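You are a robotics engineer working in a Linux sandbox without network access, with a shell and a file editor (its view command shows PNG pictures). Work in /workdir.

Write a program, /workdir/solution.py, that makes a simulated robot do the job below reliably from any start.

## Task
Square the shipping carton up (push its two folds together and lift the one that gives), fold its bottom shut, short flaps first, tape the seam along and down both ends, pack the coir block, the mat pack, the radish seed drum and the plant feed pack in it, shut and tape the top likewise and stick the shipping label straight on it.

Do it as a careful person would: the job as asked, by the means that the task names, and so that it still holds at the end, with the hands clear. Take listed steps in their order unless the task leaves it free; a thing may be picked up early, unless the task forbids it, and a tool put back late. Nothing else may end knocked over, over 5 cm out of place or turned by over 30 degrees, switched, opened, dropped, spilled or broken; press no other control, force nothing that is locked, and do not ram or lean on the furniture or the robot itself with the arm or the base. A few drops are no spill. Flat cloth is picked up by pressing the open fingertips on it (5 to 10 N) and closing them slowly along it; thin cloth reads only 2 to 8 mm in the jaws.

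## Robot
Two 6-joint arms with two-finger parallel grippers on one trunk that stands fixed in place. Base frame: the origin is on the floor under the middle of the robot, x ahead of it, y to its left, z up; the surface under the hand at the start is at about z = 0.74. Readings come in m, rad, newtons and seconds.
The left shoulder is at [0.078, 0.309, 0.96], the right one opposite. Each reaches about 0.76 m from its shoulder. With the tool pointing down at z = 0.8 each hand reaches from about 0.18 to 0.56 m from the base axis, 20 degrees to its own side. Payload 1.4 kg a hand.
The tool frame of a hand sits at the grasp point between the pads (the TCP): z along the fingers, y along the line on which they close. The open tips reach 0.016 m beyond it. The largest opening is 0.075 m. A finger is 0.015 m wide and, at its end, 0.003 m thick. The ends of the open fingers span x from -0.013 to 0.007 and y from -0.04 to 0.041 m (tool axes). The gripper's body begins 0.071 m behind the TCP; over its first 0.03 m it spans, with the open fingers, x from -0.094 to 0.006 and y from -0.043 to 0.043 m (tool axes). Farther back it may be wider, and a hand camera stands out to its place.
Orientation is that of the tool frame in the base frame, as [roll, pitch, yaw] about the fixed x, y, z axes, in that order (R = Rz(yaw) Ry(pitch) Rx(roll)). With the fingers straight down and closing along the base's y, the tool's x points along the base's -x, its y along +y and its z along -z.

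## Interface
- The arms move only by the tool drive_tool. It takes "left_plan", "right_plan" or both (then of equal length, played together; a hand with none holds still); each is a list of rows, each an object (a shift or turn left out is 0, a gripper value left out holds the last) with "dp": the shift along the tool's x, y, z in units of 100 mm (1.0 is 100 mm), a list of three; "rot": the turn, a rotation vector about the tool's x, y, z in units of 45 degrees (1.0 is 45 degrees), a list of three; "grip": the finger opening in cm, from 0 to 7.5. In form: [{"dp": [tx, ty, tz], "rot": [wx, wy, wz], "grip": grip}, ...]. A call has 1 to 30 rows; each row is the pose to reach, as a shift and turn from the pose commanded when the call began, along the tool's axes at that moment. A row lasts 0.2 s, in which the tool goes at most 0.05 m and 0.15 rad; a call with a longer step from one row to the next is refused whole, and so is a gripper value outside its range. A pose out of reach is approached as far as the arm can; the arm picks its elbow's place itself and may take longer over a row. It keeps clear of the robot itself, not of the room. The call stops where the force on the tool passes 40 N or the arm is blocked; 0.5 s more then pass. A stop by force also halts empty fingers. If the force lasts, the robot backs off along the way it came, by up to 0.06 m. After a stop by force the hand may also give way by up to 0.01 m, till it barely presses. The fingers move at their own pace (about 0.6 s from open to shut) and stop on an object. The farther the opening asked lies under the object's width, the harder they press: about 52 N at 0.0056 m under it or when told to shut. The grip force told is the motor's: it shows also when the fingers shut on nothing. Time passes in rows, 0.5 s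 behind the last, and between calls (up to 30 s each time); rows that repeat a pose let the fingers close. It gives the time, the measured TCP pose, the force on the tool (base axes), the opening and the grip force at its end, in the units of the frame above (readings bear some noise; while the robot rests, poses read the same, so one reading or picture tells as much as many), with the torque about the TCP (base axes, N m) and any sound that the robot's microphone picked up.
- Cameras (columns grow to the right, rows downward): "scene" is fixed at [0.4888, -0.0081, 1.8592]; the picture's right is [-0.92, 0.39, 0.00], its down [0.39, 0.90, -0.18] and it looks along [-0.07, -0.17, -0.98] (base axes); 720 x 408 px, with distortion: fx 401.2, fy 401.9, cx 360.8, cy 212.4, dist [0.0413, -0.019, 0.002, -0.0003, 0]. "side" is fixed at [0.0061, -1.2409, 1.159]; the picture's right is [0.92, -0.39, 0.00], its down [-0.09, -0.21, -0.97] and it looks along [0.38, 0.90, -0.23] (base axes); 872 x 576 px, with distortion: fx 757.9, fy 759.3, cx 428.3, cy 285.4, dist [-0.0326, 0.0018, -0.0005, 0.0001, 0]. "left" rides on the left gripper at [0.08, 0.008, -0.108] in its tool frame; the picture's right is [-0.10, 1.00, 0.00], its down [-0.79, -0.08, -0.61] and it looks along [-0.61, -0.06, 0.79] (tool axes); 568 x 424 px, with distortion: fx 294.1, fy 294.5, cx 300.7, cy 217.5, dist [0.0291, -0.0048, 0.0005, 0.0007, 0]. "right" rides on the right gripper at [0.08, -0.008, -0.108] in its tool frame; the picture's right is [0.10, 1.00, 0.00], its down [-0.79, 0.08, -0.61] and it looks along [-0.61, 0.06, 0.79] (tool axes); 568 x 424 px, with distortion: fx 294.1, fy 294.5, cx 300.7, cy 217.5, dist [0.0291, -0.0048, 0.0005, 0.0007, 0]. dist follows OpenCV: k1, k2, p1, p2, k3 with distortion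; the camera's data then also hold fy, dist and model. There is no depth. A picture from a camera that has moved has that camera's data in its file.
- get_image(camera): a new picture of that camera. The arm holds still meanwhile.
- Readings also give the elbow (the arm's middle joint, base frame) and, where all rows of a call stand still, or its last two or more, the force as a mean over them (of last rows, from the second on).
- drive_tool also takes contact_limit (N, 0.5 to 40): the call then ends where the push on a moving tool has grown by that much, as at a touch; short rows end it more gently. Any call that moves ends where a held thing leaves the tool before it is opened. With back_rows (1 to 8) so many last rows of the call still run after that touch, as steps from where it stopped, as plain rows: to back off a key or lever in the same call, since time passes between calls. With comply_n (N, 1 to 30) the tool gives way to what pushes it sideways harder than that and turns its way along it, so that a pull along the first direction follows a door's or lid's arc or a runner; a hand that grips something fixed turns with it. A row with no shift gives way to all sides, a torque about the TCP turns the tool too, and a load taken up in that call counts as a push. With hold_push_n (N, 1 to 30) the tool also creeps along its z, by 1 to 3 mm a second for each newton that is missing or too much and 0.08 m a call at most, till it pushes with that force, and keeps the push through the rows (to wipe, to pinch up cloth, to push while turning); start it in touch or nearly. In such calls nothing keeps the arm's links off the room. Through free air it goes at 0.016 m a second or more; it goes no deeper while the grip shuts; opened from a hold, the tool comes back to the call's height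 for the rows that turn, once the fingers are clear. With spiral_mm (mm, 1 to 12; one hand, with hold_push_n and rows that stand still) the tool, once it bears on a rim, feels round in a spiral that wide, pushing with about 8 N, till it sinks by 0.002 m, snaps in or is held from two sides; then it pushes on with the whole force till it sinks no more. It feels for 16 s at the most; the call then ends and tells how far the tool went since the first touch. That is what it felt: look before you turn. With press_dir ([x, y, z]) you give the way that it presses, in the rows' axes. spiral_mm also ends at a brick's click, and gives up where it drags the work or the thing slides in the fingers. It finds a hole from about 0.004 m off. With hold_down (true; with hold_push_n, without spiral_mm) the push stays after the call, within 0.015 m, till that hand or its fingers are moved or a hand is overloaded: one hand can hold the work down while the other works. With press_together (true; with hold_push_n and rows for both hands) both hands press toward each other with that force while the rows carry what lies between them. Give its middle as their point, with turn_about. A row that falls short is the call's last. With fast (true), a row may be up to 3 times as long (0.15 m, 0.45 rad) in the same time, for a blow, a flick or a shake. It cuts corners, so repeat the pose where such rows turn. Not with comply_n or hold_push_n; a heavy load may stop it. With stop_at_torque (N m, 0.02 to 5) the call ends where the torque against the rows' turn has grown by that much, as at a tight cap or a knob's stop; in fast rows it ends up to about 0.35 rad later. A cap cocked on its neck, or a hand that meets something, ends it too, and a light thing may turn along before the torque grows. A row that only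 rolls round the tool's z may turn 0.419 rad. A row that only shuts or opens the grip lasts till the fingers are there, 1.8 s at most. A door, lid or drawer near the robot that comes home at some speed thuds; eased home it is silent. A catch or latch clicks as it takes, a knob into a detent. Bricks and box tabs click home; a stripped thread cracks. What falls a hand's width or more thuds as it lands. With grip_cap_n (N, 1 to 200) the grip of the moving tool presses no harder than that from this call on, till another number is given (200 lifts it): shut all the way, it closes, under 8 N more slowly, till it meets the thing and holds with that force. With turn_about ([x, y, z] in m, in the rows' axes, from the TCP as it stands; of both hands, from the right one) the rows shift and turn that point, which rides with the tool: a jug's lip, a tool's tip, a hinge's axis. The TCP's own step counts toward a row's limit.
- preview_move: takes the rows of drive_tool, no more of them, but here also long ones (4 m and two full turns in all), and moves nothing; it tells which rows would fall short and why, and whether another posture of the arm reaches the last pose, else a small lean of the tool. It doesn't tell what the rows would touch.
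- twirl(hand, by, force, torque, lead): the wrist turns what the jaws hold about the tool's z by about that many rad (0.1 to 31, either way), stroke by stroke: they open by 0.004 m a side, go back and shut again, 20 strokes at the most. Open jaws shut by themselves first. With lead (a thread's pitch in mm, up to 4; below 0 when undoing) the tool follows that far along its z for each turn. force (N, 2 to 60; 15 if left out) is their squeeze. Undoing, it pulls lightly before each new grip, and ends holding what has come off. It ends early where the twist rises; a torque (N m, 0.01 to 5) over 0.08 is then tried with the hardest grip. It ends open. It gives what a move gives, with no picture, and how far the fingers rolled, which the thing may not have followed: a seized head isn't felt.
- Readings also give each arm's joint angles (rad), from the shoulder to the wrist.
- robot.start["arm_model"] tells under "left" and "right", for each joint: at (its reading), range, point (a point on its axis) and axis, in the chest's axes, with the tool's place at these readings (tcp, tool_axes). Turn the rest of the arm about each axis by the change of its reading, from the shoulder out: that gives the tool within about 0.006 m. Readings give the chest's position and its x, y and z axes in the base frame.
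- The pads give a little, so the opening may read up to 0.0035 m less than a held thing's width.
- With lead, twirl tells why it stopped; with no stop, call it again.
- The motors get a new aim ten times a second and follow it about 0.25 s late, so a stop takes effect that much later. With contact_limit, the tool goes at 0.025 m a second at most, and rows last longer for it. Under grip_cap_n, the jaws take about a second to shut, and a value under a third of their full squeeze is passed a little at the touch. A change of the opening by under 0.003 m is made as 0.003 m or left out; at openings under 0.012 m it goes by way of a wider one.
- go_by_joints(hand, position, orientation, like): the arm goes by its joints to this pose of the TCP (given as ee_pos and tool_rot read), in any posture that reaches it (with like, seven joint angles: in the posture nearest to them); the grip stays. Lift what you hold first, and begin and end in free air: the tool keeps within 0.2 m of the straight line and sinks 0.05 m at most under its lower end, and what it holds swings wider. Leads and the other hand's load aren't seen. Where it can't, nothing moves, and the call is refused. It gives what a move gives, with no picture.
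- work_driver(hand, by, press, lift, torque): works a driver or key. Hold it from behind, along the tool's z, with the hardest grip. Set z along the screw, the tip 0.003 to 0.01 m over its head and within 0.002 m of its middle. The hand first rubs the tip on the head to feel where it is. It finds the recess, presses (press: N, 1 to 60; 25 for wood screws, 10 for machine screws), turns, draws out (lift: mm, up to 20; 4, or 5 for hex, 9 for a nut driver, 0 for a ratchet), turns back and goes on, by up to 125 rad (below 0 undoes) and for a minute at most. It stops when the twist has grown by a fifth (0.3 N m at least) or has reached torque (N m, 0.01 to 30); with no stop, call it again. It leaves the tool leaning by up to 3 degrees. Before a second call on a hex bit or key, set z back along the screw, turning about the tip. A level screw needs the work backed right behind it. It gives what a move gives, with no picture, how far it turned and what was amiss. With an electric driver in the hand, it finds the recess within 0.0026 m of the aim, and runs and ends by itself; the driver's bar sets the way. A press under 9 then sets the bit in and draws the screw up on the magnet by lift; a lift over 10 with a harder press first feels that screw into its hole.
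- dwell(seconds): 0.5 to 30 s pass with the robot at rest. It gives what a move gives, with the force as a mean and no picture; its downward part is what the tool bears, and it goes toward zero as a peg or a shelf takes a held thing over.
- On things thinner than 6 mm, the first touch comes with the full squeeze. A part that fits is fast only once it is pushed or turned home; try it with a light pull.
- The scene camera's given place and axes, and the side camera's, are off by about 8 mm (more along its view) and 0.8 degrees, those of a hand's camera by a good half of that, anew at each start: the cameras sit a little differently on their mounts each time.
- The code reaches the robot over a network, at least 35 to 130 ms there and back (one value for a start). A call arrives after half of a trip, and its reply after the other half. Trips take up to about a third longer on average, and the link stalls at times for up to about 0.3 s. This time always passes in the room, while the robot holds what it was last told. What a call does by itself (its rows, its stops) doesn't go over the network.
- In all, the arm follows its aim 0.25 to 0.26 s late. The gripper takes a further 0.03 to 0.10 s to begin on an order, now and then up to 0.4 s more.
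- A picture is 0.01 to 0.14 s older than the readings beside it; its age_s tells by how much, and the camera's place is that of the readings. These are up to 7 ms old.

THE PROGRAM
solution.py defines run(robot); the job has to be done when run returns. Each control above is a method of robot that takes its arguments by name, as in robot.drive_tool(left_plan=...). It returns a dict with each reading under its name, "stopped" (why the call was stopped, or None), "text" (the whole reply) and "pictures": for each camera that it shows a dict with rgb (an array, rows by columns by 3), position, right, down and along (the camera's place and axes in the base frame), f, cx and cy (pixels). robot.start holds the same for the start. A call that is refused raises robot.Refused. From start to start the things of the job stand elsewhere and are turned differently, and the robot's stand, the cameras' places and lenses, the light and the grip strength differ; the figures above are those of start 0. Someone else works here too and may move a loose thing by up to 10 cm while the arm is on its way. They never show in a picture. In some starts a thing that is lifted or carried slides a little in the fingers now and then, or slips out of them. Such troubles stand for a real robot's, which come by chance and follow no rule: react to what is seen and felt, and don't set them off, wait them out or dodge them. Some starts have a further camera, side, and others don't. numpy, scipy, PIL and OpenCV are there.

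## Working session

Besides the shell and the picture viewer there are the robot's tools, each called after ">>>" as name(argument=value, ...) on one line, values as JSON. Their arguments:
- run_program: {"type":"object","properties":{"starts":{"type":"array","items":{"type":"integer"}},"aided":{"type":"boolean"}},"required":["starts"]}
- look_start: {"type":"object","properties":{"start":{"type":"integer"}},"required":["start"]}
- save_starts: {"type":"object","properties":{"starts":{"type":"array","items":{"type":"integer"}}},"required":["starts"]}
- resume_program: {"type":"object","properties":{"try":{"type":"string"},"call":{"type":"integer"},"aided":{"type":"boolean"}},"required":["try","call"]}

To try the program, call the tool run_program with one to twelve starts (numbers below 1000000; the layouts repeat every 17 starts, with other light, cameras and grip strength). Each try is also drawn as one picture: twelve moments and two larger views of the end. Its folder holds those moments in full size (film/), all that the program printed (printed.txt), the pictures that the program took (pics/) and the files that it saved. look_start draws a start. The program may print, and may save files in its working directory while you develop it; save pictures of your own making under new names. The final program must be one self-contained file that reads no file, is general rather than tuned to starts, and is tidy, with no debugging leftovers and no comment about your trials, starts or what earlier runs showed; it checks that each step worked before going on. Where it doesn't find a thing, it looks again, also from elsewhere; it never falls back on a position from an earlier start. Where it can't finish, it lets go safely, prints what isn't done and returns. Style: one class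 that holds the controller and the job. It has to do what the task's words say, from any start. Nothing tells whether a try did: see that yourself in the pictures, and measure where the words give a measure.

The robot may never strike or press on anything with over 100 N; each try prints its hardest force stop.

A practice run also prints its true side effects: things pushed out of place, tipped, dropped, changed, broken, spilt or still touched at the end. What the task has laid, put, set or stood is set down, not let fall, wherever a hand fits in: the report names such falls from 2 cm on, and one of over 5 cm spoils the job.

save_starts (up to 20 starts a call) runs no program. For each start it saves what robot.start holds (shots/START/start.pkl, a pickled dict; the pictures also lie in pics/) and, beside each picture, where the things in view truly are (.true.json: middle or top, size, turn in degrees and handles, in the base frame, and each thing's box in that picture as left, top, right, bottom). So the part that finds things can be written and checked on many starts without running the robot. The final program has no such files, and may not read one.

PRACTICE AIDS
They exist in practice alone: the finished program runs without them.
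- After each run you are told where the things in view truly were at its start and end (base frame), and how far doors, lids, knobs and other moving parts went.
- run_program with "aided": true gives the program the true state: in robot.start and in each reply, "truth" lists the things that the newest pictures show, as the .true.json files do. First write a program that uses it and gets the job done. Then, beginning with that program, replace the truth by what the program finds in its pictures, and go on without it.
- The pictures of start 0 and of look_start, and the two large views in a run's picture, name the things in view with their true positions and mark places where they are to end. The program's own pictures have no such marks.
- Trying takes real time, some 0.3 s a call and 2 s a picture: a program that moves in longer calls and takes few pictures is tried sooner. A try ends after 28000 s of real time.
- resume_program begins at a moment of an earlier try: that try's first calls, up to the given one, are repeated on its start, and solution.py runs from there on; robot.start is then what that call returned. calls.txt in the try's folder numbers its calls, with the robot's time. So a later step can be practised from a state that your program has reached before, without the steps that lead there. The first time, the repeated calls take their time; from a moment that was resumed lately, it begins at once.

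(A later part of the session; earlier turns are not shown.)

```bash
cd /workdir && cat src/75_goods.py src/78_label.py; cat dev.py; cat mk rs st.py stop.py all21
```

```text
    # ------------------------------------------------------------ picking and placing

    def raised(self, hand, way, height):
        """The pose so much higher, with the fingers pointing outward as far as the arm needs to get there."""
        p = way.p + height * Z
        R = rot(unit(np.cross(p - arm_foot(hand), Z)), np.arange(0, 60, 3)) @ way.R
        return way._replace(p=p, R=R[np.argmax(true_inverse(p, R, hand, self.arms[hand].error)[1] > 0.15)])

    def pinch(self, hand, name, offset=0.0, best_tilt=0, leeway=40):
        """The best pose to pinch one of the goods near its top; hold is the pose once the pads have squared it."""
        good, size = self.things[name], GOODS[name]
        yaw, tilt, skew, sway = grid(range(0, 360, 15 if "drum" in name else 90 if size[0] == size[1] else 180),
                                     range(-20, 71, 5), (0,) if "drum" in name else range(-30, 31, 10), range(-16, 17, 8))
        yaw = yaw + heading(good.R[:, 0])
        tip = good.p + rot(Z, yaw)[..., 0] * (tilt / 7000 - offset)[:, None] + (size[2] - 0.009 - np.abs(sway) / 3000)[:, None] * Z
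        R = rot(Z, yaw + skew) @ rot(X, sway) @ leaning(0, tilt, 0)
        cost = ((tilt - best_tilt) ** 2 + (2.5 * skew) ** 2 + (5 * sway) ** 2) / leeway ** 2
        best = self.rate(hand, (tip - R @ TIP)[:, None], R[:, None], 0.075, cost, ("table",), (name, "arm"), ample=0.015, spare=0.2)[0]
        k = best.index
        return changed(best, hand=hand, hold=by_tip(tip[k], leaning(yaw[k], tilt[k], yaw[k])))

    def grasp(self, hand, name, hold, width, force=200):
        """Shuts the fingers on a thing; hold is the pose that the tool then has in the thing's axes."""
        self.settle(hand)
        self.set_grip(hand, 0, force)
        if abs(self.gap(hand) - width) > 0.008:
            raise Trouble(f"the {name} is not in the fingers")
        self.arms[hand].load = Record(thing=self.things.pop(name), width=width, p=hold.p, R=hold.R)

    def pick(self, name, pinch):
        good, size, hand, way, hold = self.things[name], GOODS[name], pinch.hand, pinch.ways[0], pinch.hold
        hold = Way((hold.p - good.p) @ good.R, good.R.T @ hold.R)
        self.travel(**{hand: self.raised(hand, Way(way.p - 0.045 * way.R[:, 2], way.R, 0.075), 0.015)})
        way = way._replace(p=way.p + self.confirm(name, hand).p - good.p)
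        self.move(0.06, **{hand: way})
        self.grasp(hand, name, hold, size[1], 12)
        balls = np.linspace(-0.5, 0.5, 3)[:, None] * (size[0] - size[1]) * X + size[2] / 2 * Z
        self.arms[hand].held = np.c_[(balls - hold.p) @ hold.R, [0.6 * size[1]] * 3]
        self.move(0.08, **{hand: self.raised(hand, way, 0.06)})

    def release(self, hand, place, wider):
        arm = self.arms[hand]
        self.set_grip(hand, min(arm.load.width + wider, 0.075))
        self.unload(hand)
        self.things[place.kind] = place

    def unload(self, hand):
        arm = self.arms[hand]
        arm.load, arm.held, arm.weight, arm.contact = None, np.zeros((0, 4)), 0.0, TIP

    def put_down(self, hand, place):
        arm = self.arms[hand]
        way = Way(place.p + place.R @ arm.load.p, place.R @ arm.load.R)
        self.travel(**{hand: self.raised(hand, way, 0.05)})
        self.move(0.05, **{hand: way})
        arm.weight = 0.0
        self.move(**{hand: way._replace(push=-2 * Z)})
        self.release(hand, place, 0.03)
        self.move(**{hand: self.raised(hand, way, 0.06)})

    def in_the_way(self):
        """The goods that lie where the work will be, the worst first."""
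        gaps = {name: self.zone_gap(lattice(solid(self.things[name])[0], 3)).min() for name in GOODS if name in self.things}
        return sorted((name for name in gaps if gaps[name] < 0.012 - 0.012 * self.tries[f"moving the {name} aside"]), key=gaps.get)

    def relocate(self, name, taker=None):
        """Sets one of the goods down at a free spot, handy for the hand that is to take it next."""
        good, size = self.things[name], GOODS[name]
        near = min(SIDE, key=lambda hand: norm(good.p - arm_foot(hand)))
        outward = (good.p - arm_foot(near)) * (1, 1, 0)
        if norm(outward) > 0.69:
            self.make_way(OTHER[near], np.r_[good.p, 0.3][None])
            return self.slide(name, changed(good, p=good.p - 0.08 * unit(outward)), {near: (size[2] + 0.004) * Z - 0.012 * unit(outward)})
        x, y = grid(np.arange(0.2, 0.8, 0.025), np.arange(-0.8, 0.81, 0.025))
        spots = np.c_[x, y, 0 * x + self.table_z]
        around = spots[:, None] + circle(norm(size[:2]) / 2, size[2])[::3]
        gap = np.min([self.free_room(around, (name,)).min(1)] + [norm(spots - self.things[other].p) - 0.085
                                                                 for other in GOODS if other in self.things and other != name], 0)

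        def plan(hand):
            pinch, away = self.pinch(hand, name), (spots - arm_foot(taker or hand))[:, :2]
            cost = 6 * np.maximum(1 - gap / 0.04, 0) ** 2 + ((norm(away) - 0.36) / 0.12) ** 2 + 2 * norm(spots - good.p)
            cost += (np.maximum(-SIDE[hand] * y, 0) / 0.1) ** 2
            k, turn = grid(np.argsort(cost + 50 * np.maximum(norm(spots - arm_foot(hand)) - 0.65, 0))[:60], range(-60, 61, 15))
            turns = rot(Z, heading(away[k]) - heading(-pinch.hold.R[:, 0]) + turn)
            put = self.rate(hand, (spots[k] + turns @ (pinch.hold.p - good.p))[:, None], (turns @ pinch.hold.R)[:, None], 0.075,
                            cost[k] + (turn / 70) ** 2, ("table",), (name, "arm"), ample=0.02)[0]
            return Record(cost=pinch.cost + put.cost, pinch=pinch, balls=np.vstack([pinch.balls, put.balls]),
                          place=changed(good, p=spots[k[put.index]], R=turns[put.index] @ good.R))

        best = cheapest(plan, SIDE)
        log('   relocate', best.pinch.hand, best.place.p, best.cost, best.pinch.cost, best.pinch.gap)
        self.make_way(OTHER[best.pinch.hand], best.balls)
        self.pick(name, best.pinch)
        self.put_down(best.pinch.hand, best.place)

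    def slot_pose(self, hand, name, slot):
        """How the hand gets lowest over a place in the carton, whose opening is hardly larger than it."""
        lid, size = self.lid(), GOODS[name]
        oblong = size[0] > size[1]
        yaw, skew, tilt, sway, offset, fall = grid((90, 270) if oblong else range(0, 360, 90), (0,) if oblong else range(-40, 41, 20),
                                                   range(-15, 16, 5), range(-12, 13, 4), (0.015, 0.028) if oblong else (0,), (0.006, 0.013, 0.02, 0.03))
        R = lid.R @ leaning(yaw + skew, tilt, yaw + skew) @ rot(X, sway)
        p = slot + (2 * CARD + fall + size[2] / 2)[:, None] * Z + apply(R, offset[:, None] * X + (0.009 - size[2] / 2) * Z - TIP)
        best = self.rate(hand, p[:, None] + vec(0, 0.02, 0.04, 0.065)[:, None] * Z, np.repeat(R[:, None], 4, 1), size[1] + 0.004,
                         (fall / 0.015) ** 2 + (sway / 20) ** 2 + (tilt / 20) ** 2 + (skew / 60) ** 2, ignore=(name, "arm"), ample=0.01, spare=0.12)[0]
        log('   slot', [a[best.index].item() for a in (yaw, skew, tilt, sway, offset, fall)])
        return changed(best, tilt=tilt[best.index], offset=offset[best.index])

    def pack(self, name):
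        """Sets one of the goods in its place in the carton or, if it lies awkwardly for that, somewhere handier first."""
        good, lid = self.things[name], self.lid()
        slot = vec(*lid.at(*SLOTS[name], 0)[:2], self.table_z)

        def plan(hand):
            put = self.slot_pose(hand, name, slot)
            with suppress(Trouble):
                pinch = self.pinch(hand, name, put.offset, put.tilt, 12)
                if pinch.cost < 3 + 2 * self.tries[f"packing the {name}"]:
                    return Record(cost=put.cost + pinch.cost, hand=hand, put=put, pinch=pinch)
            return Record(cost=put.cost + 10 + 10 * norm(good.p - arm_foot(hand)), hand=hand, pinch=None)

        best = cheapest(plan, SIDE)
        log('   pack', best.hand, best.cost, best.pinch and (round(best.put.cost, 1), round(best.put.gap, 3), round(best.put.room, 2), round(best.pinch.gap, 3)))
        if not best.pinch:
            return self.relocate(name, best.hand)
        hand, (low, *_, high) = best.hand, best.put.ways
        entry = self.raised(hand, low, HEIGHT + FLAP)
        self.stow(OTHER[hand], outward=20)
        self.pick(name, best.pinch)
        self.travel(**{hand: entry})
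        self.confirm("carton", hand)
        self.move(0.08, **{hand: high})
        self.settle(hand)
        self.move(0.04, **{hand: low})
        self.release(hand, good, 0.01)
        del self.things[name]
        self.move(0.08, **{hand: [high, entry]})

    # ------------------------------------------------------------ the label

    @staticmethod
    def peel_poses(middle, R, bend, azimuth, flip):
        """Tool poses that pinch the end of a flat label, bent up by bend, and peel it off."""
        bend, azimuth, flip = (np.reshape(a, (-1, 1)) for a in (bend, azimuth, flip))
        chord = (bend + 10 * cos(bend)) * vec(0.03, 0.19, 0.4, 0.7, 1, 1)
        span = LABEL[0] - vec(0.013, 0.015, 0.015, 0.014, 0.013, 0.013)
        tip = np.stack([LABEL[0] / 2 - span * cos(chord), -np.clip(azimuth / 2400, -0.022, 0.022) + 0 * chord,
                        span * sin(chord) + vec(0, 0, 0, 0, 0, 0.04)], -1)
        tool = R @ rot(Y, bend + 0 * chord) @ rot(Z, azimuth) @ np.column_stack([Y, Z, X]) @ rot(Z, flip)
        return middle + tip @ R.T - tool @ TIP, tool

    def label_plan(self, hand, place):
        """A grasp that serves both at the feeder and on the carton."""
        feeder = self.things["feeder"]

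        def plan(grasp):
            bend = np.arange(20, 71, 5)
            cost = ((bend - 35) / 25) ** 2 + (grasp[0] / 60) ** 2
            take, put = (self.rate(hand, *self.peel_poses(middle, R, bend, *grasp), 0.02, cost, (name,), ("arm",))[0] for middle, R, name
                         in ((feeder.p + feeder.R @ vec(-0.026, 0, FEEDER[2]), feeder.R, "feeder"), (place, self.lid().R, "carton")))
            return Record(cost=take.cost + put.cost, hand=hand, take=take.ways, put=put.ways)

        return cheapest(plan, product(range(-60, 61, 15), (0, 180)))

    def press_pose(self, hand, points):
        """Poses of two fingertips that press on points of the lid."""
        way, tilt, flip = (a[:, None] for a in grid(range(-120, 121, 15), range(0, 61, 10), (0, 180)))
        R = self.lid().R @ leaning(way, tilt + np.zeros(len(points)), way + flip)
        return self.rate(hand, points + 0.003 * Z - R @ TIP, R, 0.036, (sin(way) ** 2 + (tilt / 40) ** 2)[:, 0], ("carton",))[0].ways

    def stick_label(self):
        """One hand peels the label off and rolls it onto the carton; the other holds it there and presses it on."""
        lid, feeder = self.lid(), self.things["feeder"]
        place = lid.at(0, 0.02, CARD / 2)
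        plan = cheapest(lambda hand: self.label_plan(hand, place), SIDE)
        hand, other, first = plan.hand, OTHER[plan.hand], plan.take[0]
        self.stow(other)
        self.travel(**{hand: Way(first.p - 0.03 * feeder.R[:, 0], first.R, 0.04)})
        self.move(0.04, **{hand: first})
        self.settle(hand)
        self.move(0.04, **{hand: plan.take[1]._replace(grip=0.012)})
        self.set_grip(hand, 0)
        self.move(0.04, **{hand: plan.take[2:]})
        last = plan.take[-1]
        loose = feeder.p + feeder.R @ vec(0.02, 0, FEEDER[2] + 0.06)
        self.arms[hand].held = np.r_[(loose - last.p) @ last.R, 0.045][None]
        self.travel(**{hand: plan.put[-1]})
        self.settle(hand)
        self.move(0.03, **{hand: plan.put[-2:0:-1]})
        self.arms[hand].held = np.zeros((0, 4))
        above, way = self.press_pose(other, place + 0.03 * lid.R[:, 0] + vec(0.03, 0)[:, None] * Z)
        self.travel(**{other: above._replace(grip=0.036)})
        self.move(0.05, **{other: [way, way._replace(push=-10 * Z)]})
        self.set_grip(hand, 0.015)
        self.shift(hand, -0.04 * lid.R[:, 0], 0.03)
        self.stow(hand)
        self.lift_off(other, 0.015)
        dabs = self.press_pose(other, place + np.linspace(0.05, -0.05, 9)[:, None] * lid.R[:, 0])
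        self.travel(**{other: dabs[0]._replace(p=dabs[0].p + 0.015 * Z)})
        self.move(0.07, **{other: [Way(way.p + up * Z, way.R, None, -force * Z) for way in dabs
                                   for up, force in ((0.01, 0), (0, 0), (0, 9), (0, 0), (0.01, 0))]})
        self.lift_off(other)
        self.labelled = True


# ======== DEV ========
import pickle, time, traceback, zlib
LOG = None
def log(*a):
    global LOG
    if LOG is None: LOG = open('log.txt', 'w')
    if not QUIET: print(*[np.round(x, 3).tolist() if isinstance(x, (np.ndarray, float, tuple, list)) else x for x in a], file=LOG, flush=True)
QUIET = []
mm = lambda v: ','.join(str(int(round(x * 1000))) for x in v)
NAMES = {'gun': 'green tape gun', 'feeder': 'label feeder', 'carton': 'shipping carton'}
class Spy:
    def __init__(s, robot): s.r = robot; s.n = 0; s.T = {}; s.start = robot.start; s.Refused = robot.Refused; s.now = {}; s.fake = type(robot).__name__ == 'Fake'; s.take(robot.start)
    def take(s, r):
        s.now = {t['name'].replace('shipping carton ', ''): t | {'n': s.n} for t in r.get('truth') or []}; s.T.update(s.now)
    def __getattr__(s, k):
        def f(**kw):
            s.n += 1; r = getattr(s.r, k)(**kw); s.take(r); return r
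        return f
def true_thing(T, k):
    t = T.get(NAMES.get(k, k))
    if not t: return None
    R = rot(Z, t['yaw'] + 90 * (k in ('feeder', 'leaflet'))); p = vec(*t['centre'][:2], t['foot_top_z'][0])
    if k == 'carton': return Record(kind=k, angle=2, flaps={}, R=R, p=p + .006 * Z + 0.075 * R[:, 0])
    return Record(kind=k, p=vec(*t['handles'][0]) if k == 'gun' else p - R @ vec(0.0965 * (k == 'leaflet'), 0, 0), R=R)
class Dev(Packer):
    def rehearse(s, *a):
        QUIET.append(1)
        try: return super().rehearse(*a)
        finally: QUIET.pop()
    def imagine(s, states):
        r = s.rehearsal; a = r.room, r.gap, r.apart; super().imagine(states); r.why = getattr(r, 'why', {})
        for k, x, y in zip('rga', a, (r.room, r.gap, r.apart)):
            if y < x: r.why[k] = ''.join(h[0] for h in states) + next(' %s:%d' % (f.name, f.lineno) for f in traceback.extract_stack()[::-1] if f.name not in ('imagine', 'move', 'play', 'travel', 'go', 'shift', 'lift_off'))
    def imagine_carton(s):
        r = s.rehearsal; a = r.gap; super().imagine_carton(); r.why = getattr(r, 'why', {})
        if r.gap < a: r.why['c'] = round(r.gap, 3).item(), int(r.carton.angle), mm(r.carton.p)
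    def send(s, paths, options):
        try: super().send(paths, options)
        except Trouble: s.tell(paths); raise
    def play(s, states, **o):
        super().play(states, **o); s.rehearsal or s.tell(states)
    def tell(s, paths):
        l = s.reading; o = ''
        for h in paths:
            a, b = s.pose(h), s.aim(h)
            o += f" {h[0].upper()} {mm(a.p)} e{mm(a.p - b.p)} r{norm(unspin(a.R @ b.R.T)) / DEG:.0f} F{mm(vec(*l[h + '_ft_force']) / 1000)} g{1000 * s.gap(h):.0f}"
< truncated lines 254-318 >
...3\x02s\x06\x9ew\xc7\xf1\x0b\xb8\xfd\xbeM\xfb\x06\x0f\xdc\xa8=\xfc\xeb\xbc\x05\x8f\x1c\xfdF\x14\x1d\x92\x0f.\xbaj\x9d\xb83yL\xd6\xf3\xb7}%6\xbf\xf0`\xc9\xa0\x85[De\xd7\xa1\xb7K\x7f\xde\xad-\xffl\xcc\x86m\x19\x9fi\xef\x7f4\xe5pq\xe9l\xf1i\xe7\xa4\xb7\x1f;}\x9f]\xc0r\x8f\x87\xe4\x9e\xbfo\xd1\xca\x975\xbb\\\xeb\x97i\x83c\xf3~\x03~\xdfJ\x95\xaf=v\x8d\xee*\x1c\xfdy\xbf\x83\xff\xa3\xbd\xdfb\xde\x91\x19/O\x16\xa7\xd6V\xdcT\xf1\x8cW\x9c\xae\xf6\xe8vE\xear\xad\x8f\xff\xb1M\xc3\xbe\xa9\xd4\xde\x1c=tm\xcbU\x1e\xf1\xea\xfc\xa9\xbfL[;]\xeb\xfaT\xcd\xa0^g\x84E\xbb\xa4\xde\xc9\xa5\xb7y\xb5e\xa9\xd2\xd5\xd2\xd6\x87\xb5\ry\xbf\x96\xec\xfe~\xb6\xf6\xd0\xc8\xd97x\xaf\x1b\xad\xd5\x89#W\xcekP\x93\xf2\xcd\xff\xdd\x94\x97o\x93\xef\x90\x0b\xf2\xe5Q\xb12\x92=r\xb1,\x1f\xbb\x06\xe4r\xb3\x04\xa2\xfaV\xea)\xf4I\xb1\x1aP\x92\x83M\x94\xdd\xe8\x1f\xdd\xfdNzx\x8f\xe87}\xe0\xa1Q\x83Vh\xcfo\xf8Or\xa1\xb6\xd7*\xe9\xe4!\x8d]\x19\xdfz\xaa\x7f\x9bq\xe4\xd0\x01Q\x15R\x9f]\xf0\xf4\xa2X\xa5\xd8\xc7\x9as\xbe\xe9!\xacuv\x06cSW\xf5\x14v\xd2w\xe2K\xe3;\xb1\xdc\xa5\xe1>\x9c\x93v\xcb\x95\x85\xc2^\xf4\xc2\x92\xe47\xae\xd3r\xd2\x92\x92\x06Y\xdf\xeaKA\x0b3\r\x05\x13TkTb\x1d3/\xca\x88\xc8e\xfeR\xeb\r\xa4\x85O\xf2\x94\xf8\xa4\xf8\xaa\xa1\xa4\x8d.3\xf6\xea\xcd\xf2\xb2c\'\xae\xdfw\xde\x03\xdd\xbf\xfbB\xbc\xb6\xf0\x9bG\xf6Ly\xb5N\xe2\xe4UM\xa5\xed\xd6\x0e=g<\xf9\xeb\x01\xf1\xde\xac\x9f\x96~\xbc\xfa\xa9Xz\xecc\xcd9\xdf\x9c\xb4\xe9\xfd\xcc(\xf2\x84"\x01\x7f|\xcd\xfb\xb7\xfcIS\x81\xa7\x9e\xf1\xed\xa2m[w\x883\xf3\xb6\xee\x99<z\xb9\xb6hn\xc1\xbe\x87j\x9b\x13\xf8\xf5i\xfb\xaf\xbcr\xc4s\xda\xdc\x1e\x8b\xdb\x8cK\x18W\xfbXs\xce\x1f+dk\x81=`\x8f\xb7\xc7_\xaa\xcf\xd2\xdc\x14%\xbd\xc4\xe7\t\x1aCat\xa6D\x92\x8a\xa5Pbgj\x9b\xea\xcc\xb9\xf9\xf7\x9e=l\xc6N\xb1oW\xff[\xd7fV\x89\xe6\x8f\xc2\xd0\'\xcfr\xff\xfd\xa7\x03\xa2\xcd\xc2\xb9\xd7\x9c=\xeb\xd9Xg\xecc\xcd9\xdf\xccQH-\x8d\xd6\x19\x82\xa3ME\xbdz\xc6\x07s\x82\xd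a6Q\xdd\xe7\xde\x8f\x97O\xfdD\xdb8\xf6\xcf\xde\xef\x96~\xd9\x8c\xa8\xbf\xf9@\xbcPy\xf8\x80\xc8Z8r\xd7\x17\x8f\xcd\x8b\xa5\xda>\x16\xce\xf9fF\xdd\xba(P\x16r\x15\xfa\x02\xc6;Y,xo\xbbd}\xb9i"\xfe\xe2\x1f\x0fm\x0c\x88j\xd1:o\xe8\xa5\xa1\xd7\xd7\x9d@\xd6\x9fT\x9e\xca^\xf7\xc4:\xa1\xcd\xfa\xc3\xf8\xfc\xf9\x07b\xf1\xdb\xc7\xc29\xdf\xcc\xf8[\x96{"\xae\xa0\xa7n\xf4g\x1e\'\xfa\x8d\x0f\xad\xfa|\xcf\x9f>\x17\xef\x86\x9e,9\xff\xe2\x05\'\x10\xfd\xd2N\xd9\x8f\xf6\xbf\xe9k\xb1\xf8\xd1\xa4\xad[_\xdc\x11\x8b\xd2>\xd6\x9c\xf3\xcd\x8c\xbeC\xc8S\\\x16\x96]\xfa\x02V\xec*\x0eE\xcb\x13{q\xd1qz\xb1\xba\xf0\xe2%\xe7\xe8c\x90\xf4\xf2\x03\x157\x96V\x9d\xc0\xfa\xd3\xa3\xefK\xdf_\x94Y\xa3\xd5~\x99;m\xef\xfa\xeaX\xb4\xf6\xb1\xe6\x9cof/\xda\x07}\x1e\x7f\xc4e\x14n\x83\xa1\xe8\x7f\x9cN\xf4|\xacv\\\xeb\x85\xd5\xe2\xd9\x15\x97\xf5\xaf\xcc\xdb|\x02\x9d\x08\x9e\x96s\xee\xe8\x9b\xf7ks\xc6\xfb\x07t\xdf\xbc+\x16\xac},\x9c\xf3\xcd\xeb\x84\xbeiN\x08\xf8%c\x11R2\xca\x03Q\x7f\xc4\xdc\x1a\xe4\xf4c\xbf\xa9\xfc\\\xfd\x97\xcbB\x1d\x0b\xb4u\xb3<\xff|nS\x89xx\xc9\xcf\xdd\xcfZ6R{f\x7f\xe9\xce\xfb\x02>\xd1\xe6\xf4\xf6\xc3/,<O\x1c\x9cw\xcdW\x95\xcf\x8d\xb0\xba\x148\xf6\xfd6t\x14\xa2\xc5[#\xc5\x0f\x9eKf\xbf=\xe8\x0e\xb1\xfdc\xd7\xeaG\xae+\xd4.\xd898\xf7\xe1?\x85D\xaf;\xef\xfb\xeb\xcb-Gi\x87\xfe\xbc+s\xfc\x8b\xa34g\xd3\x94\xfcR\x13\xbf|2\xfb\x7f?\xec\xee\x07\xd3\xb5\xf9;\x07~\xda7\xdb#\xfaM\x9d\xa8\xe4\xdf\xd0K[9\xff\xde\x17:/\xba_\xdc\xb5}T\xc7\x8e\xf3\xee\xd3\x82\x85\xb7g>s\xb6\xd7\xbckT\xc9\xf0I\xfe\xb0\xe4\xa4\xc0\xd9\x15\xf5\x8d\xa6\\\nyT9]I+\xb7Vl%5TZ\xd8\xf0\xf1y\xcf\'\xe7]\x91\xa2\x8f\x94\xbe\x95G{%\xfe\xa8\xbe\xbb\xb1\x1f\xd5\xd7\xacY\x9a\xda\xf48\x01\x00\x00\x00\x00\x00\x00\x00\x00\x00\x00\x00\x00\x00\x00\x00\x00\x00\x00\x00\x00\x00\x00\x00\x00\x00\x00\x00\x00\x00\x00\x00\x00\x00\x00\x00\x00\x00\x00\x00\x00\x00\x00\x00\x00\x00\x00\x00\x00\x00\x00\x00\x00\x00\x00\x00\x00\x00\x00\x00\x00\x00\x00\x00\x00\x00\x00\x00\x00\x00\x00\x00\x00\x00\x00\x00\x00\x00\x00\x00\x00\x00\x00\x00\x00\x00\x00\x00\x00\x00\x00\x00\x00\x00\x00\x00\x00\x00\x00\x00\x00\x00\x00\x00\x00\x00\x00\x00\x00\x00\x00\x00\x00\x00\x00\x00\x00\x00\x00\x00\x00\x00\x00\x00\x00\x00\x00\x00\x00\x00\x00\x00\x00\x00\x00\x00\x00\x00\x00\x00\x00\x00\x00\x00\x00\x00\x00\x00\x00\x00\x00\x00\x00\x00\x00\x00\x00\x00\x00\x00\x00\x00\x00\x00\x00\x00\x00\x00\x00\x00\x00\x00\x00\x00\x00\x00\x00\x00\x00\x00\x00\x00\x00\x00\x00\x00\x00\x00\x00\x00\x00\x00\x00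\x00\x00\x00\x00\x00\x00\x00\x00\x00\x00\x00\x00\x00\x00\x00\x00\x00\x00\x00\x00\x00\x00\x00\x00\x00\x00\x00\x00\x00\x00\x00\x00\x00\x00\x00\x00\x00\x00\x00\x00\x00\x00\x00\x00\x00\x00\x00\x00\x00\x00\x00\x00\x00\x00\x00\x00\x00\x00\x00\x00\x00\x00\x00\x00\x00\x00\x00\x00\x00\x00\x00\x00\x00\x00\x00\x00\x00\x00\x00\x00\x00\x00\x00\x00\x00\x00\x00\x00\x00\x00\x00\x00\x00\x00\x00\x00\x00\x00\x00\x00\x00\x00\x00\x00\x00\x00\x00\x00\x00\x00\x00\x00\x00\x00\x00\x00\x00\x00\x00\x00\x00\x00\x00\x00\x00\x00\x00\x00\x00\x00\x00\x00\x00\x00\x00\x00\x00\x00\x00\x00\x00\x00\x00\x00\x00\x00\x00\x00\x00\x00\x00\x00\x00\x00\x00\x00\x00\xfe\xdfT^\x97b}P#j\xa1\x92\x9c\xab\xca\xed\xe4\x93s\x93&\xa9\xf2\xa9S\xd4!jfnrnjn\xeadU\xee\\\x91s\xc3\x9c\xc7u\x9eP\xb6s\xf1%\x86w\xe2\xc7&\xd9>\xce\x1a]\xf7\xfb\x98Za>+\xad\xb8,\x1ci\xe4q\xe9\x93\xcc\x87e\x8ep]}\xb0h\xd3<\xe1\xe9=,\xeb\x82\xc5a\xed\xf0\xe2\x83[\xf3\n\xb3\xc5\x86W_\x99\x9aQ{\xbdpng\xdcL^\xd6H\xd8\xd6}:\xbd9\xe6\xa6\x05{\x07\xac\x14\x7f;\xbci\xda\xe7\x17\xdc+2\xfb]\xf5\xe0>\xffk\x9ay\xdd\xaa\xa6\xba\xfb\xd2\xf2A}\x9e^\xf1\x8a6\xe3\xd6\x0eS\x83=k\xb4\xd2\x0b\xfa\x9f\x12\xbe\xafZ\x0bV\xf6-\\\xbf\xe3\x80\xa8^2x\xd3\xb4GVho\xder\xfa\xe6u}\x96ic\xe5\x82\x9fF\x8a\xd3\xb5G\xdb\xec\rl\x9aU\xad\xf9\xd7\xb4\xf0\xae\xcc\xab\xb1\xba\x9b^Z6F\xf27\x96^;\xce\x94\xd7\xd3O9M\xac\x17\xbdZ.\xedr{\xf1kb\xc6\x88\xdfr~\xf9\xfa\xa0yuSQN|\xa9\xfc\xd37{\xaf\x16\x07\xdcw\x9c6\xabc\x8d\xf8\xcfs\x17~7\x7fr\xb5\xe8\x15\xee\xbf\xf4\xe0\x86\x03b\xf0\xe6\xae\xbd\xben\xbfB{\xef\x94\xaa\xa43[\xfe]\xcbZ2\xe6\x9d\x7f\xaex\\\x1b\x99s\xd5yw\xbdR-&L\x98p\xb4OV\x8d\x99\x8f\xc9j\xb4P\x0e\xc8-\xcf\x1f\xa2\xde\xa3fz\xa5d}8\x03\xde\x12\xfd\x9f{T\xafl\x1c\xd5\x0f$\xef\xf9\xe4\xbc+R&\xab\xde\x80~\xb6\xe2\x9a5KS\x7f\xcf\xd9\t\x00\x00\x00\x00\x00\x00\x00\x00\x00\x00\x00\x00\x00\x00\x00\x00\x00\x00\x00\x00\x00\x00\x00\x00\x00\x00\x00\x00\x00\x00\x00\x00\x00\x00\x00\x00\x00\x00\x00\x00\x00\x00\x00\x00\x00\x00\x00\x00\x00\x00\x00\x00\x00\x00\x00\x00\x00\x00\x00\x00\x00\x00\x00\x00\x00\x00\x00\x00\x00\x00\x00\x00\x00\x00\x00\x00\x00\x00\x00\x00\x00\x00\x00\x00\x00\x00\x00\x00\x00\x00\x00\x00\x00\x00\x00\x00\x00\x00\x00\x00\x00\x00\x00\x00\x00\x00\x00\x00\x00\x00\x00\x00\x00\x00\x00\x00\x00\x00\x00\x00\x00\x00\x00\x00\x00\x00\x00\x00\x00\x00\x00\x00\x00\x00\x00\x00\x00\x00\x00\x00\x00\x00\x00\x00\x00\x00\x00\x00\x00\x00\x00\x00\x00\x00\x00\x00\x00\x00\x00\x00\x00\x00\x00\x00\x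00\x00\x00\x00\x00\x00\x00\x00\x00\x00\x00\x00\x00\x00\x00\x00\x00\x00\x00\x00\x00\x00\x00\x00\x00\x00\x00\x00\x00\x00\x00\x00\x00\x00\x00\x00\x00\x00\x00\x00\x00\x00\x00\x00\x00\x00\x00\x00\x00\x00\x00\x00\x00\x00\x00\x00\x00\x00\x00\x00\x00\x00\x00\x00\x00\x00\x00\x00\x00\x00\x00\x00\x00\x00\x00\x00\x00\x00\x00\x00\x00\x00\x00\x00\x00\x00\x00\x00\x00\x00\x00\x00\x00\x00\x00\x00\x00\x00\x00\x00\x00\x00\x00\x00\x00\x00\x00\x00\x00\x00\x00\x00\x00\x00\x00\x00\x00\x00\x00\x00\x00\x00\x00\x00\x00\x00\x00\x00\x00\x00\x00\x00\x00\x00\x00\x00\x00\x00\x00\x00\x00\x00\x00\x00\x00\x00\x00\x00\x00\x00\x00\x00\x00\x00\x00\x00\x00\x00\x00\x00\x00\x00\x00\x00\x00\x00\x00\x00\x00\x00\x00\x00\x00\x00\x00\x00\x00\x00\x00\x00\x00\x00\x00\x00\x008\x01\x95\xdd\xfe`}P#j\xa17\x92\x9c\x94$\xb7\x93O\xceM\x9a\xa4\xca\xa7NQ\x87\xa8\x99\xb9\xc9\xb9\xa9\xb9\xa9\x93U\xb9sE\xce\rs\x1e\xd7yB\xd9\xce\xd5\x97\x18\xde\x89\x1f\x9bd\xfb8kt\xdd\xefcj\x85\xf9\xb0\xbb\x1a}X\xfa$\xf3Q\x99#\\W\x1f,\xda4Oxz\x0f\xcb\xba`qX;\xbc\xf8\xe0\xd6\xbc\xc2l\xb1\xe1\xd5W\xa6f\xd4^/\x9c\x9b\x19\xb7\x92\x975\x12\xb4u\x9fN\xcbN\xeb~\xce\xb4\xe1+\xc5\xbb-n[\xb5\xed\xfc\x07\xb4o\x97\xe7\xcf\xcf\xbf\xf75\xcd\xbcnUS\x9d}`ddXe\xc9?\x84\xbfm\xb7\x80\xe8]\xa3e\x8c\x1b\xe7\xee;\xaeZK\xd5R\xb6M\xdf~@\xccm\xdb\xb1\xed\xb4\x9a\x15\xa2\xf7\xecE5\x1b\x1fyQlyyZ\x97=\xe3\x86j\x13\x17\xb9\x16\xad\x9c^\xad\xf5=r\xcf\xa9\xcf\xdc\\cuvZ\xe3\x99\xb5\x83\x9c\xd9/9\xef\xc1\xb6[D\xb7\xd9G\x1f\xbb\xf7\xd7\xdd\xdaS\x7f\xec\xb9\xab[\xc6A\xf3\xd2\xa6B\xdc\xbdo\xf5\x1bs\x8bWi\xfe\x81\xe3\xde\xdetF\x8dx/\xb9\xb5o\xcb\x92j\xf1\xe1\x80\xbd/\xec\xfc\xec\x80\xf8\xf0\xc1\x8d\xd1\xed\x1f\xae\x10\x99O\x1d\x8ad\xacxZ\xb8\xe4\x91\'}\x16\x99\xa9]5ua\xd7\x1b\x97W\x8b\xcc\x1b\xae[\xd1\xff\xf2\x1a3\x19\x93\xd5haTI\x1b\x1b\x08\x8dV\xf3\x95\x96\xa5Q\x7f\x81\x1c(\x97\xf4\xcf\x19\xe5e\xe1\xb0T\xac\x7fJ\x8fx\x82\xfa\x87GU\xa5\xa5\xcfS(\xf9|\xfaA\x85\xfem\xa8L\n\xab\xcaIE\x01\xfd\x9b\xa2HY\xc0\xaf\x1f\xb5\xc8\tD\xfd\x11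)\xa4\xceT\xefQ\'\xe9\xa1+)\x05\x01U\xb9\xb4\xb0_\xd6E\xe6\xff\\\x91\xd8\xa7\xb1\xbd]wd\xf5\xb84\xeb\xb2\x8b\\Y=\xb2\xb2.1\xfe\xb9\xfc\xd2\xcb\xfe\xe2\x1a\x7fq\xdf\xde\xaeH\x96\xaa\xa4\x17\x84\xcb\x8a%57Yi\x11\x92<\xc5e\xfeR\xfd\xae\x99Jz\x91/P4Zug\x8fT6\xe9\xdeUN\xf2I%\x91\x02I*\x08\x06\xc2\xea_\xd4L\xb7X33\xf2\xba\xf7\xde_\xdcbO\xe7\x96sR\xa2\xe7\xbaE\xad\xef\x1c\xb9UU\xa5\xa4\xb45\x1bG\x02\x01_A(\x101\x9b\xafiu\xd6+7\xef\x9bt\xb6[T_\x98\xd2f\xe0\xab#\xdd\xda\x91\x9c\xca\xfb3\xba\xedr\x9a\x1b\xff\x0f\x84\x8a$\xb3yvF\x89\xc9\x9d\xdd\xd6(\x8d\xc7\xe7\xb8\xb3\xdb\x9bEq\x89\xa4\x9cl6\x1f\x1b*\x0b\x1b\xcf\x08\xdd\x19\xb5.\xd1VN\xf8\xcc\xbd\xec\xb4\xbb\xdc\xe2-\xfb\x83\xf6\xa4\xf1\xc8\xb3^\x91\x94\xf6\xd6\x13\xf4\xdeI\xa1\x82ROPu;\xd3\\\xe9`\x9e*\ry\xc2A\xfb\xf9\xee\xeck\x07Y\x9d\xb6\x9e\xe4\r\x94\xf9#.\x8f\xbf\xd4\'Y]\xd7~h7<\xad\xd3\xcc\xa8[\xdb\xdez@\xf0\x99\xed\xadcwsg\'\xe9\'\xf4\xbc\xb8\xc5\xfe\xaa#\xdf\xbd|\xdd\xd3n\xf1\xb3\xd3X\xb6\x12&)\xad\xad\\\xfa\n\x03c\xadT>k\xe4\xa1gg\xb7xwh\xf7?\xbc\xb9\xfaY\xb7\xf8\xee\xa6O\xfb\x17\xdf~\xa6\xa4\xb4\t\x95\x95\xca\xf5\x12\xbf\xb2\xefm\x1d\n\xf3\xdd\xda\x9e\xd3\x07\xfd\xb5 \xe3\x90\x9e\xf8\xbc\xad\x07\x17\xff\xbaWR\xdaY\xad\xebe\xfe\x8f\xf3\xdf\x18\xf3\xf6J}\xa0\xba,m\xd9\xab{\x8d[\x1c\x91C\x7fs\xbd57\xd6\xbeN\xeaE\xb5\x95hw\xf6\xc9v\xea\xd7\x9c\xee\xa4\xfe\x14\xab}\xc3\xdc\xbf\x9e\xf9\xc3\xdaGG\x9c\xef\x16\xcb\x8d\x84\xdf\xbc?\x96\x11I\xe9`?\xa3\xb1\xe4\x9fl\x9d\xab\x97\xfd\xee\xe6\xd0;\x0fk\x98\xfe\xef\x8d\xce\xfa\x1eqk\x1f\x18\xc9\x1fpgc\xe9\xff\xba\xe3\x14}\x9e\xdd\xa8\xa7\xff\x9c\xf7\xbe\x18uu\x85[\x8bX\xb3BRN\xb2S\x9a\x90\xff\x1f\x8ft=\xdac\xa0[\xdb\xdc\xf6\xebLeo\x9a\x9e\x7f=\xc3y[\xbf\x95\xa2Q\xa3\x1a\xda\x87\xe5\xb2`P\xef\x80\xab\xc8\x13\x8a\x04\xfcf\x89\xa4\xf9=z\x157<\xa7d\x14I\xfeH\xc8N\xe6\x0e#\xd2\x9cYn!;\xe5\xb2\xd7\x18\xd9.K%%-\\6\xc1n\xf5/#4=>\xf1\x8f\x8f\x8dp\xafq\x8b`\xa11\xa6\x87%%u\xbcg\xac\xea^s\xab\x9d\xb1\xb4H\x99/\xa2\xe6&)\xadK\x02\x01c\x0c\x82\x05\x13\xac{\xec\xdd\xbc\xc3\xe8\xb3\xfe\xc1xb\xe5\xfd\x92\x92\xecWs\x07G\x95\xd6E\x81\xb2\x90\xab\xd0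,h=p\xefa}\xc9\xac\xf3\xa5\xf77\xfd\x1bk\xe8\x9d\xa9\xb2\xce\x08\xf6\xe7\x8f\xdd\xe2K\xb3\x82\x86H\xde\xa4\x14\xbb\xcd*}\xa03\x7fX\xe7\x16K\xcc\xb6}\xdd\xe2);VoJ\x8a1\x06\xb7L4C\xf5\xa6\xeaG\xb9I\xde4\xe7\xc2X\x80_Z\xa5!y3\x8c\x16z\x84\x19e~s\x15\x8aE\xd7\xb1^R]v\x03%U\xef\xb0\xd5\xdd\xedN\xa8\x11\xa7\xec\xbf\xb2\xab \x1e\xeaFk\x14\xdd\xe2Ms\xc2\\kG\xe8$3\xf6\xfc\x96\xe5\x9e\x88+\xe8I\xccO\xfc\xabxv>7\xe7\xd6}\xb1\x0e\xeb=\xb9\xba\xe2\xf2\xdc\xf5\xcf\'<\xd2Zq\x86\xb8\xc5b\xbbx\xc4\\\xb3\xe8\xc6;\xcf\xbe$\xe9x\xd9\xb1\xca;\x9e\x9d\x0e!}]\x0e\xcb\xae\xb0$\x15\xbb\x8aC\xd1\xf2x\x94\rO%\x8c\xa51\xcbZ\xf6rkUV\x00\xfa\x9d\x1f8\xc5?{\xea\xe0\x84hcA\xc6>,\x9ab.\xcf\xceX\x8e\x1au\x9chk\xf4\xfe?w\xe0\xc9x\xb4\xed\x83>\x8f^\xaf%FDuS\xda\xe0LB\xac\xcfV\x0f=\xb4y\x87^\x80\xb3\xa7\x1a+\x9f\x1e\xab]\xad\xf1X\x17:\xe3\x1c\xfb`/\x9bNf\xaf<^fk\xba\xd7\x8c\xab:\xf2}<\xd6v\xb1if\xee\xba\xf1P\xeb\x9f\x88G\xfa\x91\xbep>\xf1l\xb5[T\x19I\x1d\xf7\x81>\xed\xfa\x88\xbb\xbf\x9e.\'D\xba\xc2)\x9e\xd5=\x8dI\xba1\xbe\x18\xd6\x9b\x7f\xf5#\xfd\xeabs\xaf\xd0?\x98\xdb\xca\x80\x84HKC\x92\xe4w\x19\xaf\t.\xfd\r"!\xd2z\'\xe2\x91\xee|\xc2H\xea\x16\xb7\xb6\xcb\xd9]\xbe4\xc3\xfaSB\xa4\xef\xdby\x17k\xec\x05T\xfc\xefKF\x0cg8\xe3\x9ft\xdc\x9c\xda\x95\xa5\xb4\x90=\xfebk\x896[l{\xee\xc0<\xfd^n\xed\x93\xb7\xcd\t\x1d\x7f\xbc\'>\xb3\x8d\x8d\xd0U\x18\x88D\x02\xe5\xae\x12\x9f\xbe5$,\xac\xae\xfak@\x83\xc6uW\xda*\xbb\xbf\xe2i{{\x10_\x1a\xd5\x7fpI\xc3\xd8\xb6:+\x97\x12+\r\xab\xb4%\x8f\x92^\x1e\x18c\xbct\xa5G\xa2!\xe3u+\xcd3\xae\xcc\xdew\x9c\x89\xa7\xd5:\xd9\x8a\xbd`\xa4\x07\xcb\xc6\xd8\xfb\xadp^\n\xc4\x02{/\x8c\x07\x92\xea\xd7\xb7\x9c\xf8\xf6\xd7*,G#\x05\x81\xa0\xe4\xb7^z\x86[+g\xc2|13\x95\x17UN.\t\x05\xfc\rR\xe5\xbdL?\xadt\xad\x9f\xa8\x86m\xbdW8\x03W\xa5\xbfz\xf5\x11\xf7\xb8\xc5\xddN\xd7\x9d\xfd\xc8\xdb\xcflc%\xc8o\xd6a\xc2\x9b\x89\xd3\xca\xe3\x1d`<\xd3\xce\x8eW4\xa8N\'7\xf1>\\\xed\xb4\xd9fe+a\xc9\x8e=;\'%\xe1\x12\xef\xb5\xf6\x15M$\xa4\x959\x1b\xc6z|\xbex"\xceht\xc6\x98m\xe2\t\xf8\xa8\x8d\x99\x01}\x117^\x0b.\x1f\x14\x1f\x9d\xc6{\x16\x1fl\xa7\x8b\x8d\xf4l\x87\xbdmk\xb1|9\x13\xca\xeaY\xf6\t\xf4\xac\x8d\xb9\xe4\x98\xcb\xa4\xfe\x92\x1f+\xf4\xba_\'\x94\xb9\xb9\xca\x9f\xa7\xd7\xf2!\xb3&\xf5G\x1b\xbb\xeb\x82w\x12\xca\xfc\r\'\xf1oXk\x95\xbeD\xd9ot\xc7Y\x90be\x1e[\xe4\x9c\xd25\xdf\xd9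]\xfan\\o2\x9e\xd9\xe8\x18\xc4\xda\xc5\xc7\xe1S\xe3~\xa1\xbf\xc5j(a\x1c\x12&\xe2ng\x96\xce\xb3\xd6\xa5x\xabfO\xc4\xd8\xaf\x80\xf8p\xed\xb42\x94\xb8\x91;\xcf>\xe1\x89\xd8\xa1P\xdf\xca\x9a\xbd\x865h\\w\r{\xdfzuskk\xadw\x19=0\xeb\xc5\xba\xe1\x1a\xf6o{q\xd1\xd6[;v\xbc\xe9\x89\xada\xb1\x1e\xd5Y\xc3\xb6\r7_\xa4\xf5@\x8c\x97\xbd\xb5\x8f&\x04\xf2\xdf\xada\xf9\xfa\x1ef\xadK\r\xe7\xccY\x8d/`\x8dM\x1ak\x1a\xc4_\xf8\x1b]\xbdv\x1b;\xf4\xd0\x9f\xdc\xda`gx\x8f\xb3z5\x91\x95\xf8\xa4\xd9eo\xe6\xa2\xc1]\xff\x8b\xd5\xcb\x9c\x07\xb1\xd5\xcb\xdb\xe8\xea\x15o\xe3\xf5\xc5\x16\x1a\xfb=M[k\xfe\xaa\xb9<>.\xde;\x13{\x16n\xc6\xea\x15\x8d\xdd\xd4~M\xd6\xde\xb3\xaa a\xf5\x1ak\xae^%\xd6\xfa\xe5\x1dw\x9c\x9e\xe9\x83l\xfd\xa2k\xb0Qy\x1b\xdd\xa8\x1a\xb6\x8d\xf7\xb4\xca~\xd9\xd6\xd6w33\xaf\xa7\xdb|\xa1\x18.y\xfd\t\x1b\x95\xf5\xa2\xa4\xe7\xc3\xd9\xf4\x9dV\x9e\xc6\x13\xd2\xd4\xfa\x10K\xc86\xbb\xa4\xb4\xf5\xf6_!\xe2\xcf6\x132\xd1\x19\xeaf$\xa4\xb5\xd5Ig\xac\x9d\x95\xe1\x8f\x8d\xe7\xc2lV\xef\x17\xa4\xf1\x13\xe3\xb9Z=\x18\xfb\x8d*\x16LSu~\xecq\xafS\xe7;\x8c\xbd\xf0\xeeo\xdc\xda\xab\xce\xdf\x06b\xbf\x1e\xad:\xcf>\xc1:\xbf>j\xffQ\xa1N\x9d;\xbdnP\xe9\xf5\x9a\xd6\xed\xf9\'?\x9b\xdb\xaa[\xdb\xe0\xbcQ\xc5z^\x7f5\xdcm\xfcA\xe3\x89EzS\xfb\xafK\xf1y\xf0;\xbc\xd1\xed42\x92q\xae>\x04\xce\xbbl,\x10+K\x13O0K9\xfa\x06j\x96w\x9d\xc5\xd0\xdb\xe8\x06Z\xb7]\xbc@>\xcd5\'\x84[[g\xff\xbd&\xbe\x14$\x14\xc8n\xe7W\xc0\xba\xa1\xe6\xfbA\xc26\xd1\xdc\x02id\xc5\xd8i\x96\xe4\xd8\x84\xb2\x8b={l\x9d\xb5\xf0\xf8\x05\x12\x8d\xa8=\xfe\x0f;\x80\x1d\xb8'
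STOP='squaring the'
#!/bin/bash
# dry-runs all arrangements
export OMP_NUM_THREADS=1 OPENBLAS_NUM_THREADS=1
export SOL=/tmp/drysol.py; cat src/[0-8]*.py dev.py $@ > $SOL; (./dry.py 0,2,4,6,8,10,12,14,16,28,35 > /tmp/o1 2>&1 & ./dry.py 1,3,5,7,9,11,13,15,23,32 > /tmp/o2 2>&1; wait); sort -n /tmp/o1 /tmp/o2 | grep -v ^While | sed 's/real [0-9]* //; s/work_on:[0-9]* //g; s/do_job:[0-9]* //' | cut -c1-${CUT:-230}
```

```bash
cd /workdir; sed -n 48,200p dev.py; cat mk; cat rs; cat L tl; cat /tmp/o1 /tmp/o2 | cut -c1-250
```

```text
            o += f" {h[0].upper()} {mm(a.p)} e{mm(a.p - b.p)} r{norm(unspin(a.R @ b.R.T)) / DEG:.0f} F{mm(vec(*l[h + '_ft_force']) / 1000)} g{1000 * s.gap(h):.0f}"
            L = s.arms[h].load; t = L and s.robot.now.get(NAMES.get(L.thing.kind, L.thing.kind))
            if t:
                R = a.R @ L.R.T; p = a.p - R @ L.p
                o += f" [{mm((t['handles'][0] - p if L.thing.kind == 'gun' else t['centre'] - p - R[:, 2] * GOODS[L.thing.kind][2] / 2) @ R)} t{t['tilt']}" + (f" c{mm((t['centre'] - p) @ R)}]" if L.thing.kind == 'gun' else ']')
        log(f" {s.robot.n} {l['clock']:.0f}s{o}")
        for k, v in l.items():
            if not (k.startswith(('left_', 'right_', 'chest')) or k in ('text', 'clock', 'pictures', 'truth', 'arm_model') or 'joints allow' in k or 'stopped in' in k or 'stops so far' in k or v is None or v == 'rip'): log('    !', k, ':', str(v))
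        s.box()
    def box(s):
        T = s.robot.T; f = lambda k: '%d' % T[k]['now'] if k in T else '.'
        o = ' '.join(e[0] + ':' + ','.join(f(f'{w} {e} flap') for w in ('left', 'right', 'front', 'back')) for e in ('bottom', 'top')) + ' w' + f('left wall' if 'left wall' in T else 'right wall')
        b = T.get('shipping carton')
        if b: o += f" {b['centre']} y{b['yaw']:.0f} t{b['tilt']}"
        if T and o != getattr(s, '_o', None): log('      box', o)
        s._o = o
    def tell_spot(s, k, f, sure):
        t = true_thing(s.robot.T, k); o = f"{k[:4]} {f.score:.2f}/{f.seen:.1f}" + ' NO' * (not sure)
        per = 360 if k in ('gun', 'feeder') else 180 if k not in GOODS or GOODS[k][0] > GOODS[k][1] else 1e-3 if 'drum' in k else 90
        return o + ('' if not f.score else f" err {mm((f.p - t.p) @ t.R)} {wrap(heading(f.R[:, 0]) - heading(t.R[:, 0]), per):.0f}" if t else f" at {mm(f.p[:2])} {heading(f.R[:, 0]):.0f}")
    def tell_carton(s, c):
        T = {k: t for k, t in s.robot.T.items() if t.get('n', 0) > s.robot.n - 6}; P = dict(zip(carton_plates(c), placed(carton_plates(c).values(), c.p, c.R)))
        E = [P[w].centre - T[n]['centre'] for w in WALLS for n in [w + ' wall' if w != 'front' else 'shipping carton'] if n in T]; s.box()
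        return (f"{c.score:.2f}/{c.count} at {mm(c.p)} y{heading(c.R[:, 0]):.0f} w{c.angle:.0f} " + ' '.join(','.join('%d' % c.flaps.get((w, e), 0) for w in ('left', 'right', 'front', 'back')) for e in (-1, 1))
                + (f" err {mm(np.mean(E, 0))} max {np.abs(E).max() * 1000:.0f}" if E else ''))
    def where(s, e): return ' '.join(f.name + ':%d' % f.lineno for f in traceback.extract_tb(e.__traceback__)[1:])
    def look(s, camera):
        v = super().look(camera); s.keep(v); return v
    def keep(s, v):
        if not s.robot.fake: open(f'view{s.robot.n:04d}_{v.camera}.pk', 'wb').write(zlib.compress(pickle.dumps((changed(v, tints=None, warmth=None, maps={}), s.state() | {'T': s.robot.T})), 1))
    def pic(s, *cs):
        for c in cs:
            try: s.robot.get_image(camera=c)
            except s.robot.Refused: pass
        s.box()
    def state(s): return {k: v for k, v in vars(s).items() if k not in ('robot', 'first_view', 'reading')} | {'zones': {}, 'reading': {k: v for k, v in s.reading.items() if k.startswith(('left_', 'right_', 'clock'))}}
    def mark(s, name):
        if 'side' in s.robot.start['pictures'] or getattr(s, '_side', 0): s._side = 1; s.pic('side')
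        log('==', s.robot.n, name); open(f'mark_{s.robot.n}.pk', 'wb').write(zlib.compress(pickle.dumps((s.robot.n, name, s.state(), s.robot.T))))
        if globals().get('STOP', '~') in name: raise SystemError('stop')
def run(robot):
    t0 = time.time(); spy = Spy(robot); C = globals().get('Dry', Dev)
    try:
        if 'STATE' in globals():
            s = C.__new__(C); spy.n, name, st, T = pickle.loads(zlib.decompress(STATE)); vars(s).update(globals().get('NEW', {}) | st); s.robot = spy; spy.T = T
            if spy.fake:
                for h in SIDE: robot.setp(h, *s.arms[h].command); robot.st[h + '_finger_gap'] = s.gap(h)
            if s.work: s.zones['work'] = s.rehearse(Packer.closing_steps, s.work)
            else: s.plan_work()
            s.work_on()
        else:
            s = C(spy); s.keep(s.first_view); s.do_job()
        s.stow(*SIDE); log('DONE')
    except Exception as e:
        log('EXC', repr(e), Dev.where(0, e)); s.pic('side', 'scene')
    finally:
        log('real', round(time.time() - t0), 'cpu', round(time.process_time()), 'clock', s.reading['clock'])
#!/bin/bash
# mk STARTS|- job files : builds the dev solution.py and dry-runs it
cd /workdir; cat src/[0-8]*.py > lib.py; cat lib.py dev.py ${@:2} > solution.py; [ $1 = - ] && python3 -m py_compile solution.py || ./dry.py $1 2>&1 | tail -${TAIL:-6}
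#!/usr/bin/env python3
# rs RUN MARK : writes st.py (state for a resume) and tells the call number
import sys,pickle,glob,zlib
d=glob.glob(f'/workdir/runs/{sys.argv[1]}*')[0]; b=open(f'{d}/mark_{sys.argv[2]}.pk','rb').read()
open('/workdir/st.py','w').write(f'STATE={b!r}\n'); print(d,'call',pickle.loads(zlib.decompress(b))[0])
#!/bin/bash
# L [mark] : compact log of the last run + montage
CROP=${CROP:-250,80,680,460} W=${W:-330} C=${C:-4} N=${N:-8} ./show $1 | uniq | grep -v "^   rate\|^   pair" | cut -c1-${CUT:-220}
#!/bin/bash
# tl LOG : compact taping log
grep -E "^   (roll|hover|landed)|snap" $1 | sed -E 's/   roll [-0-9.]+ [-0-9.]+ (\[[^]]*\]).*/\1/; s/.*heard : .*snap.*/SNAP/; s/0\.//g; s/   hover /h/; s/   landed /L/' | paste -sd' ' | sed 's/, /,/g'
```

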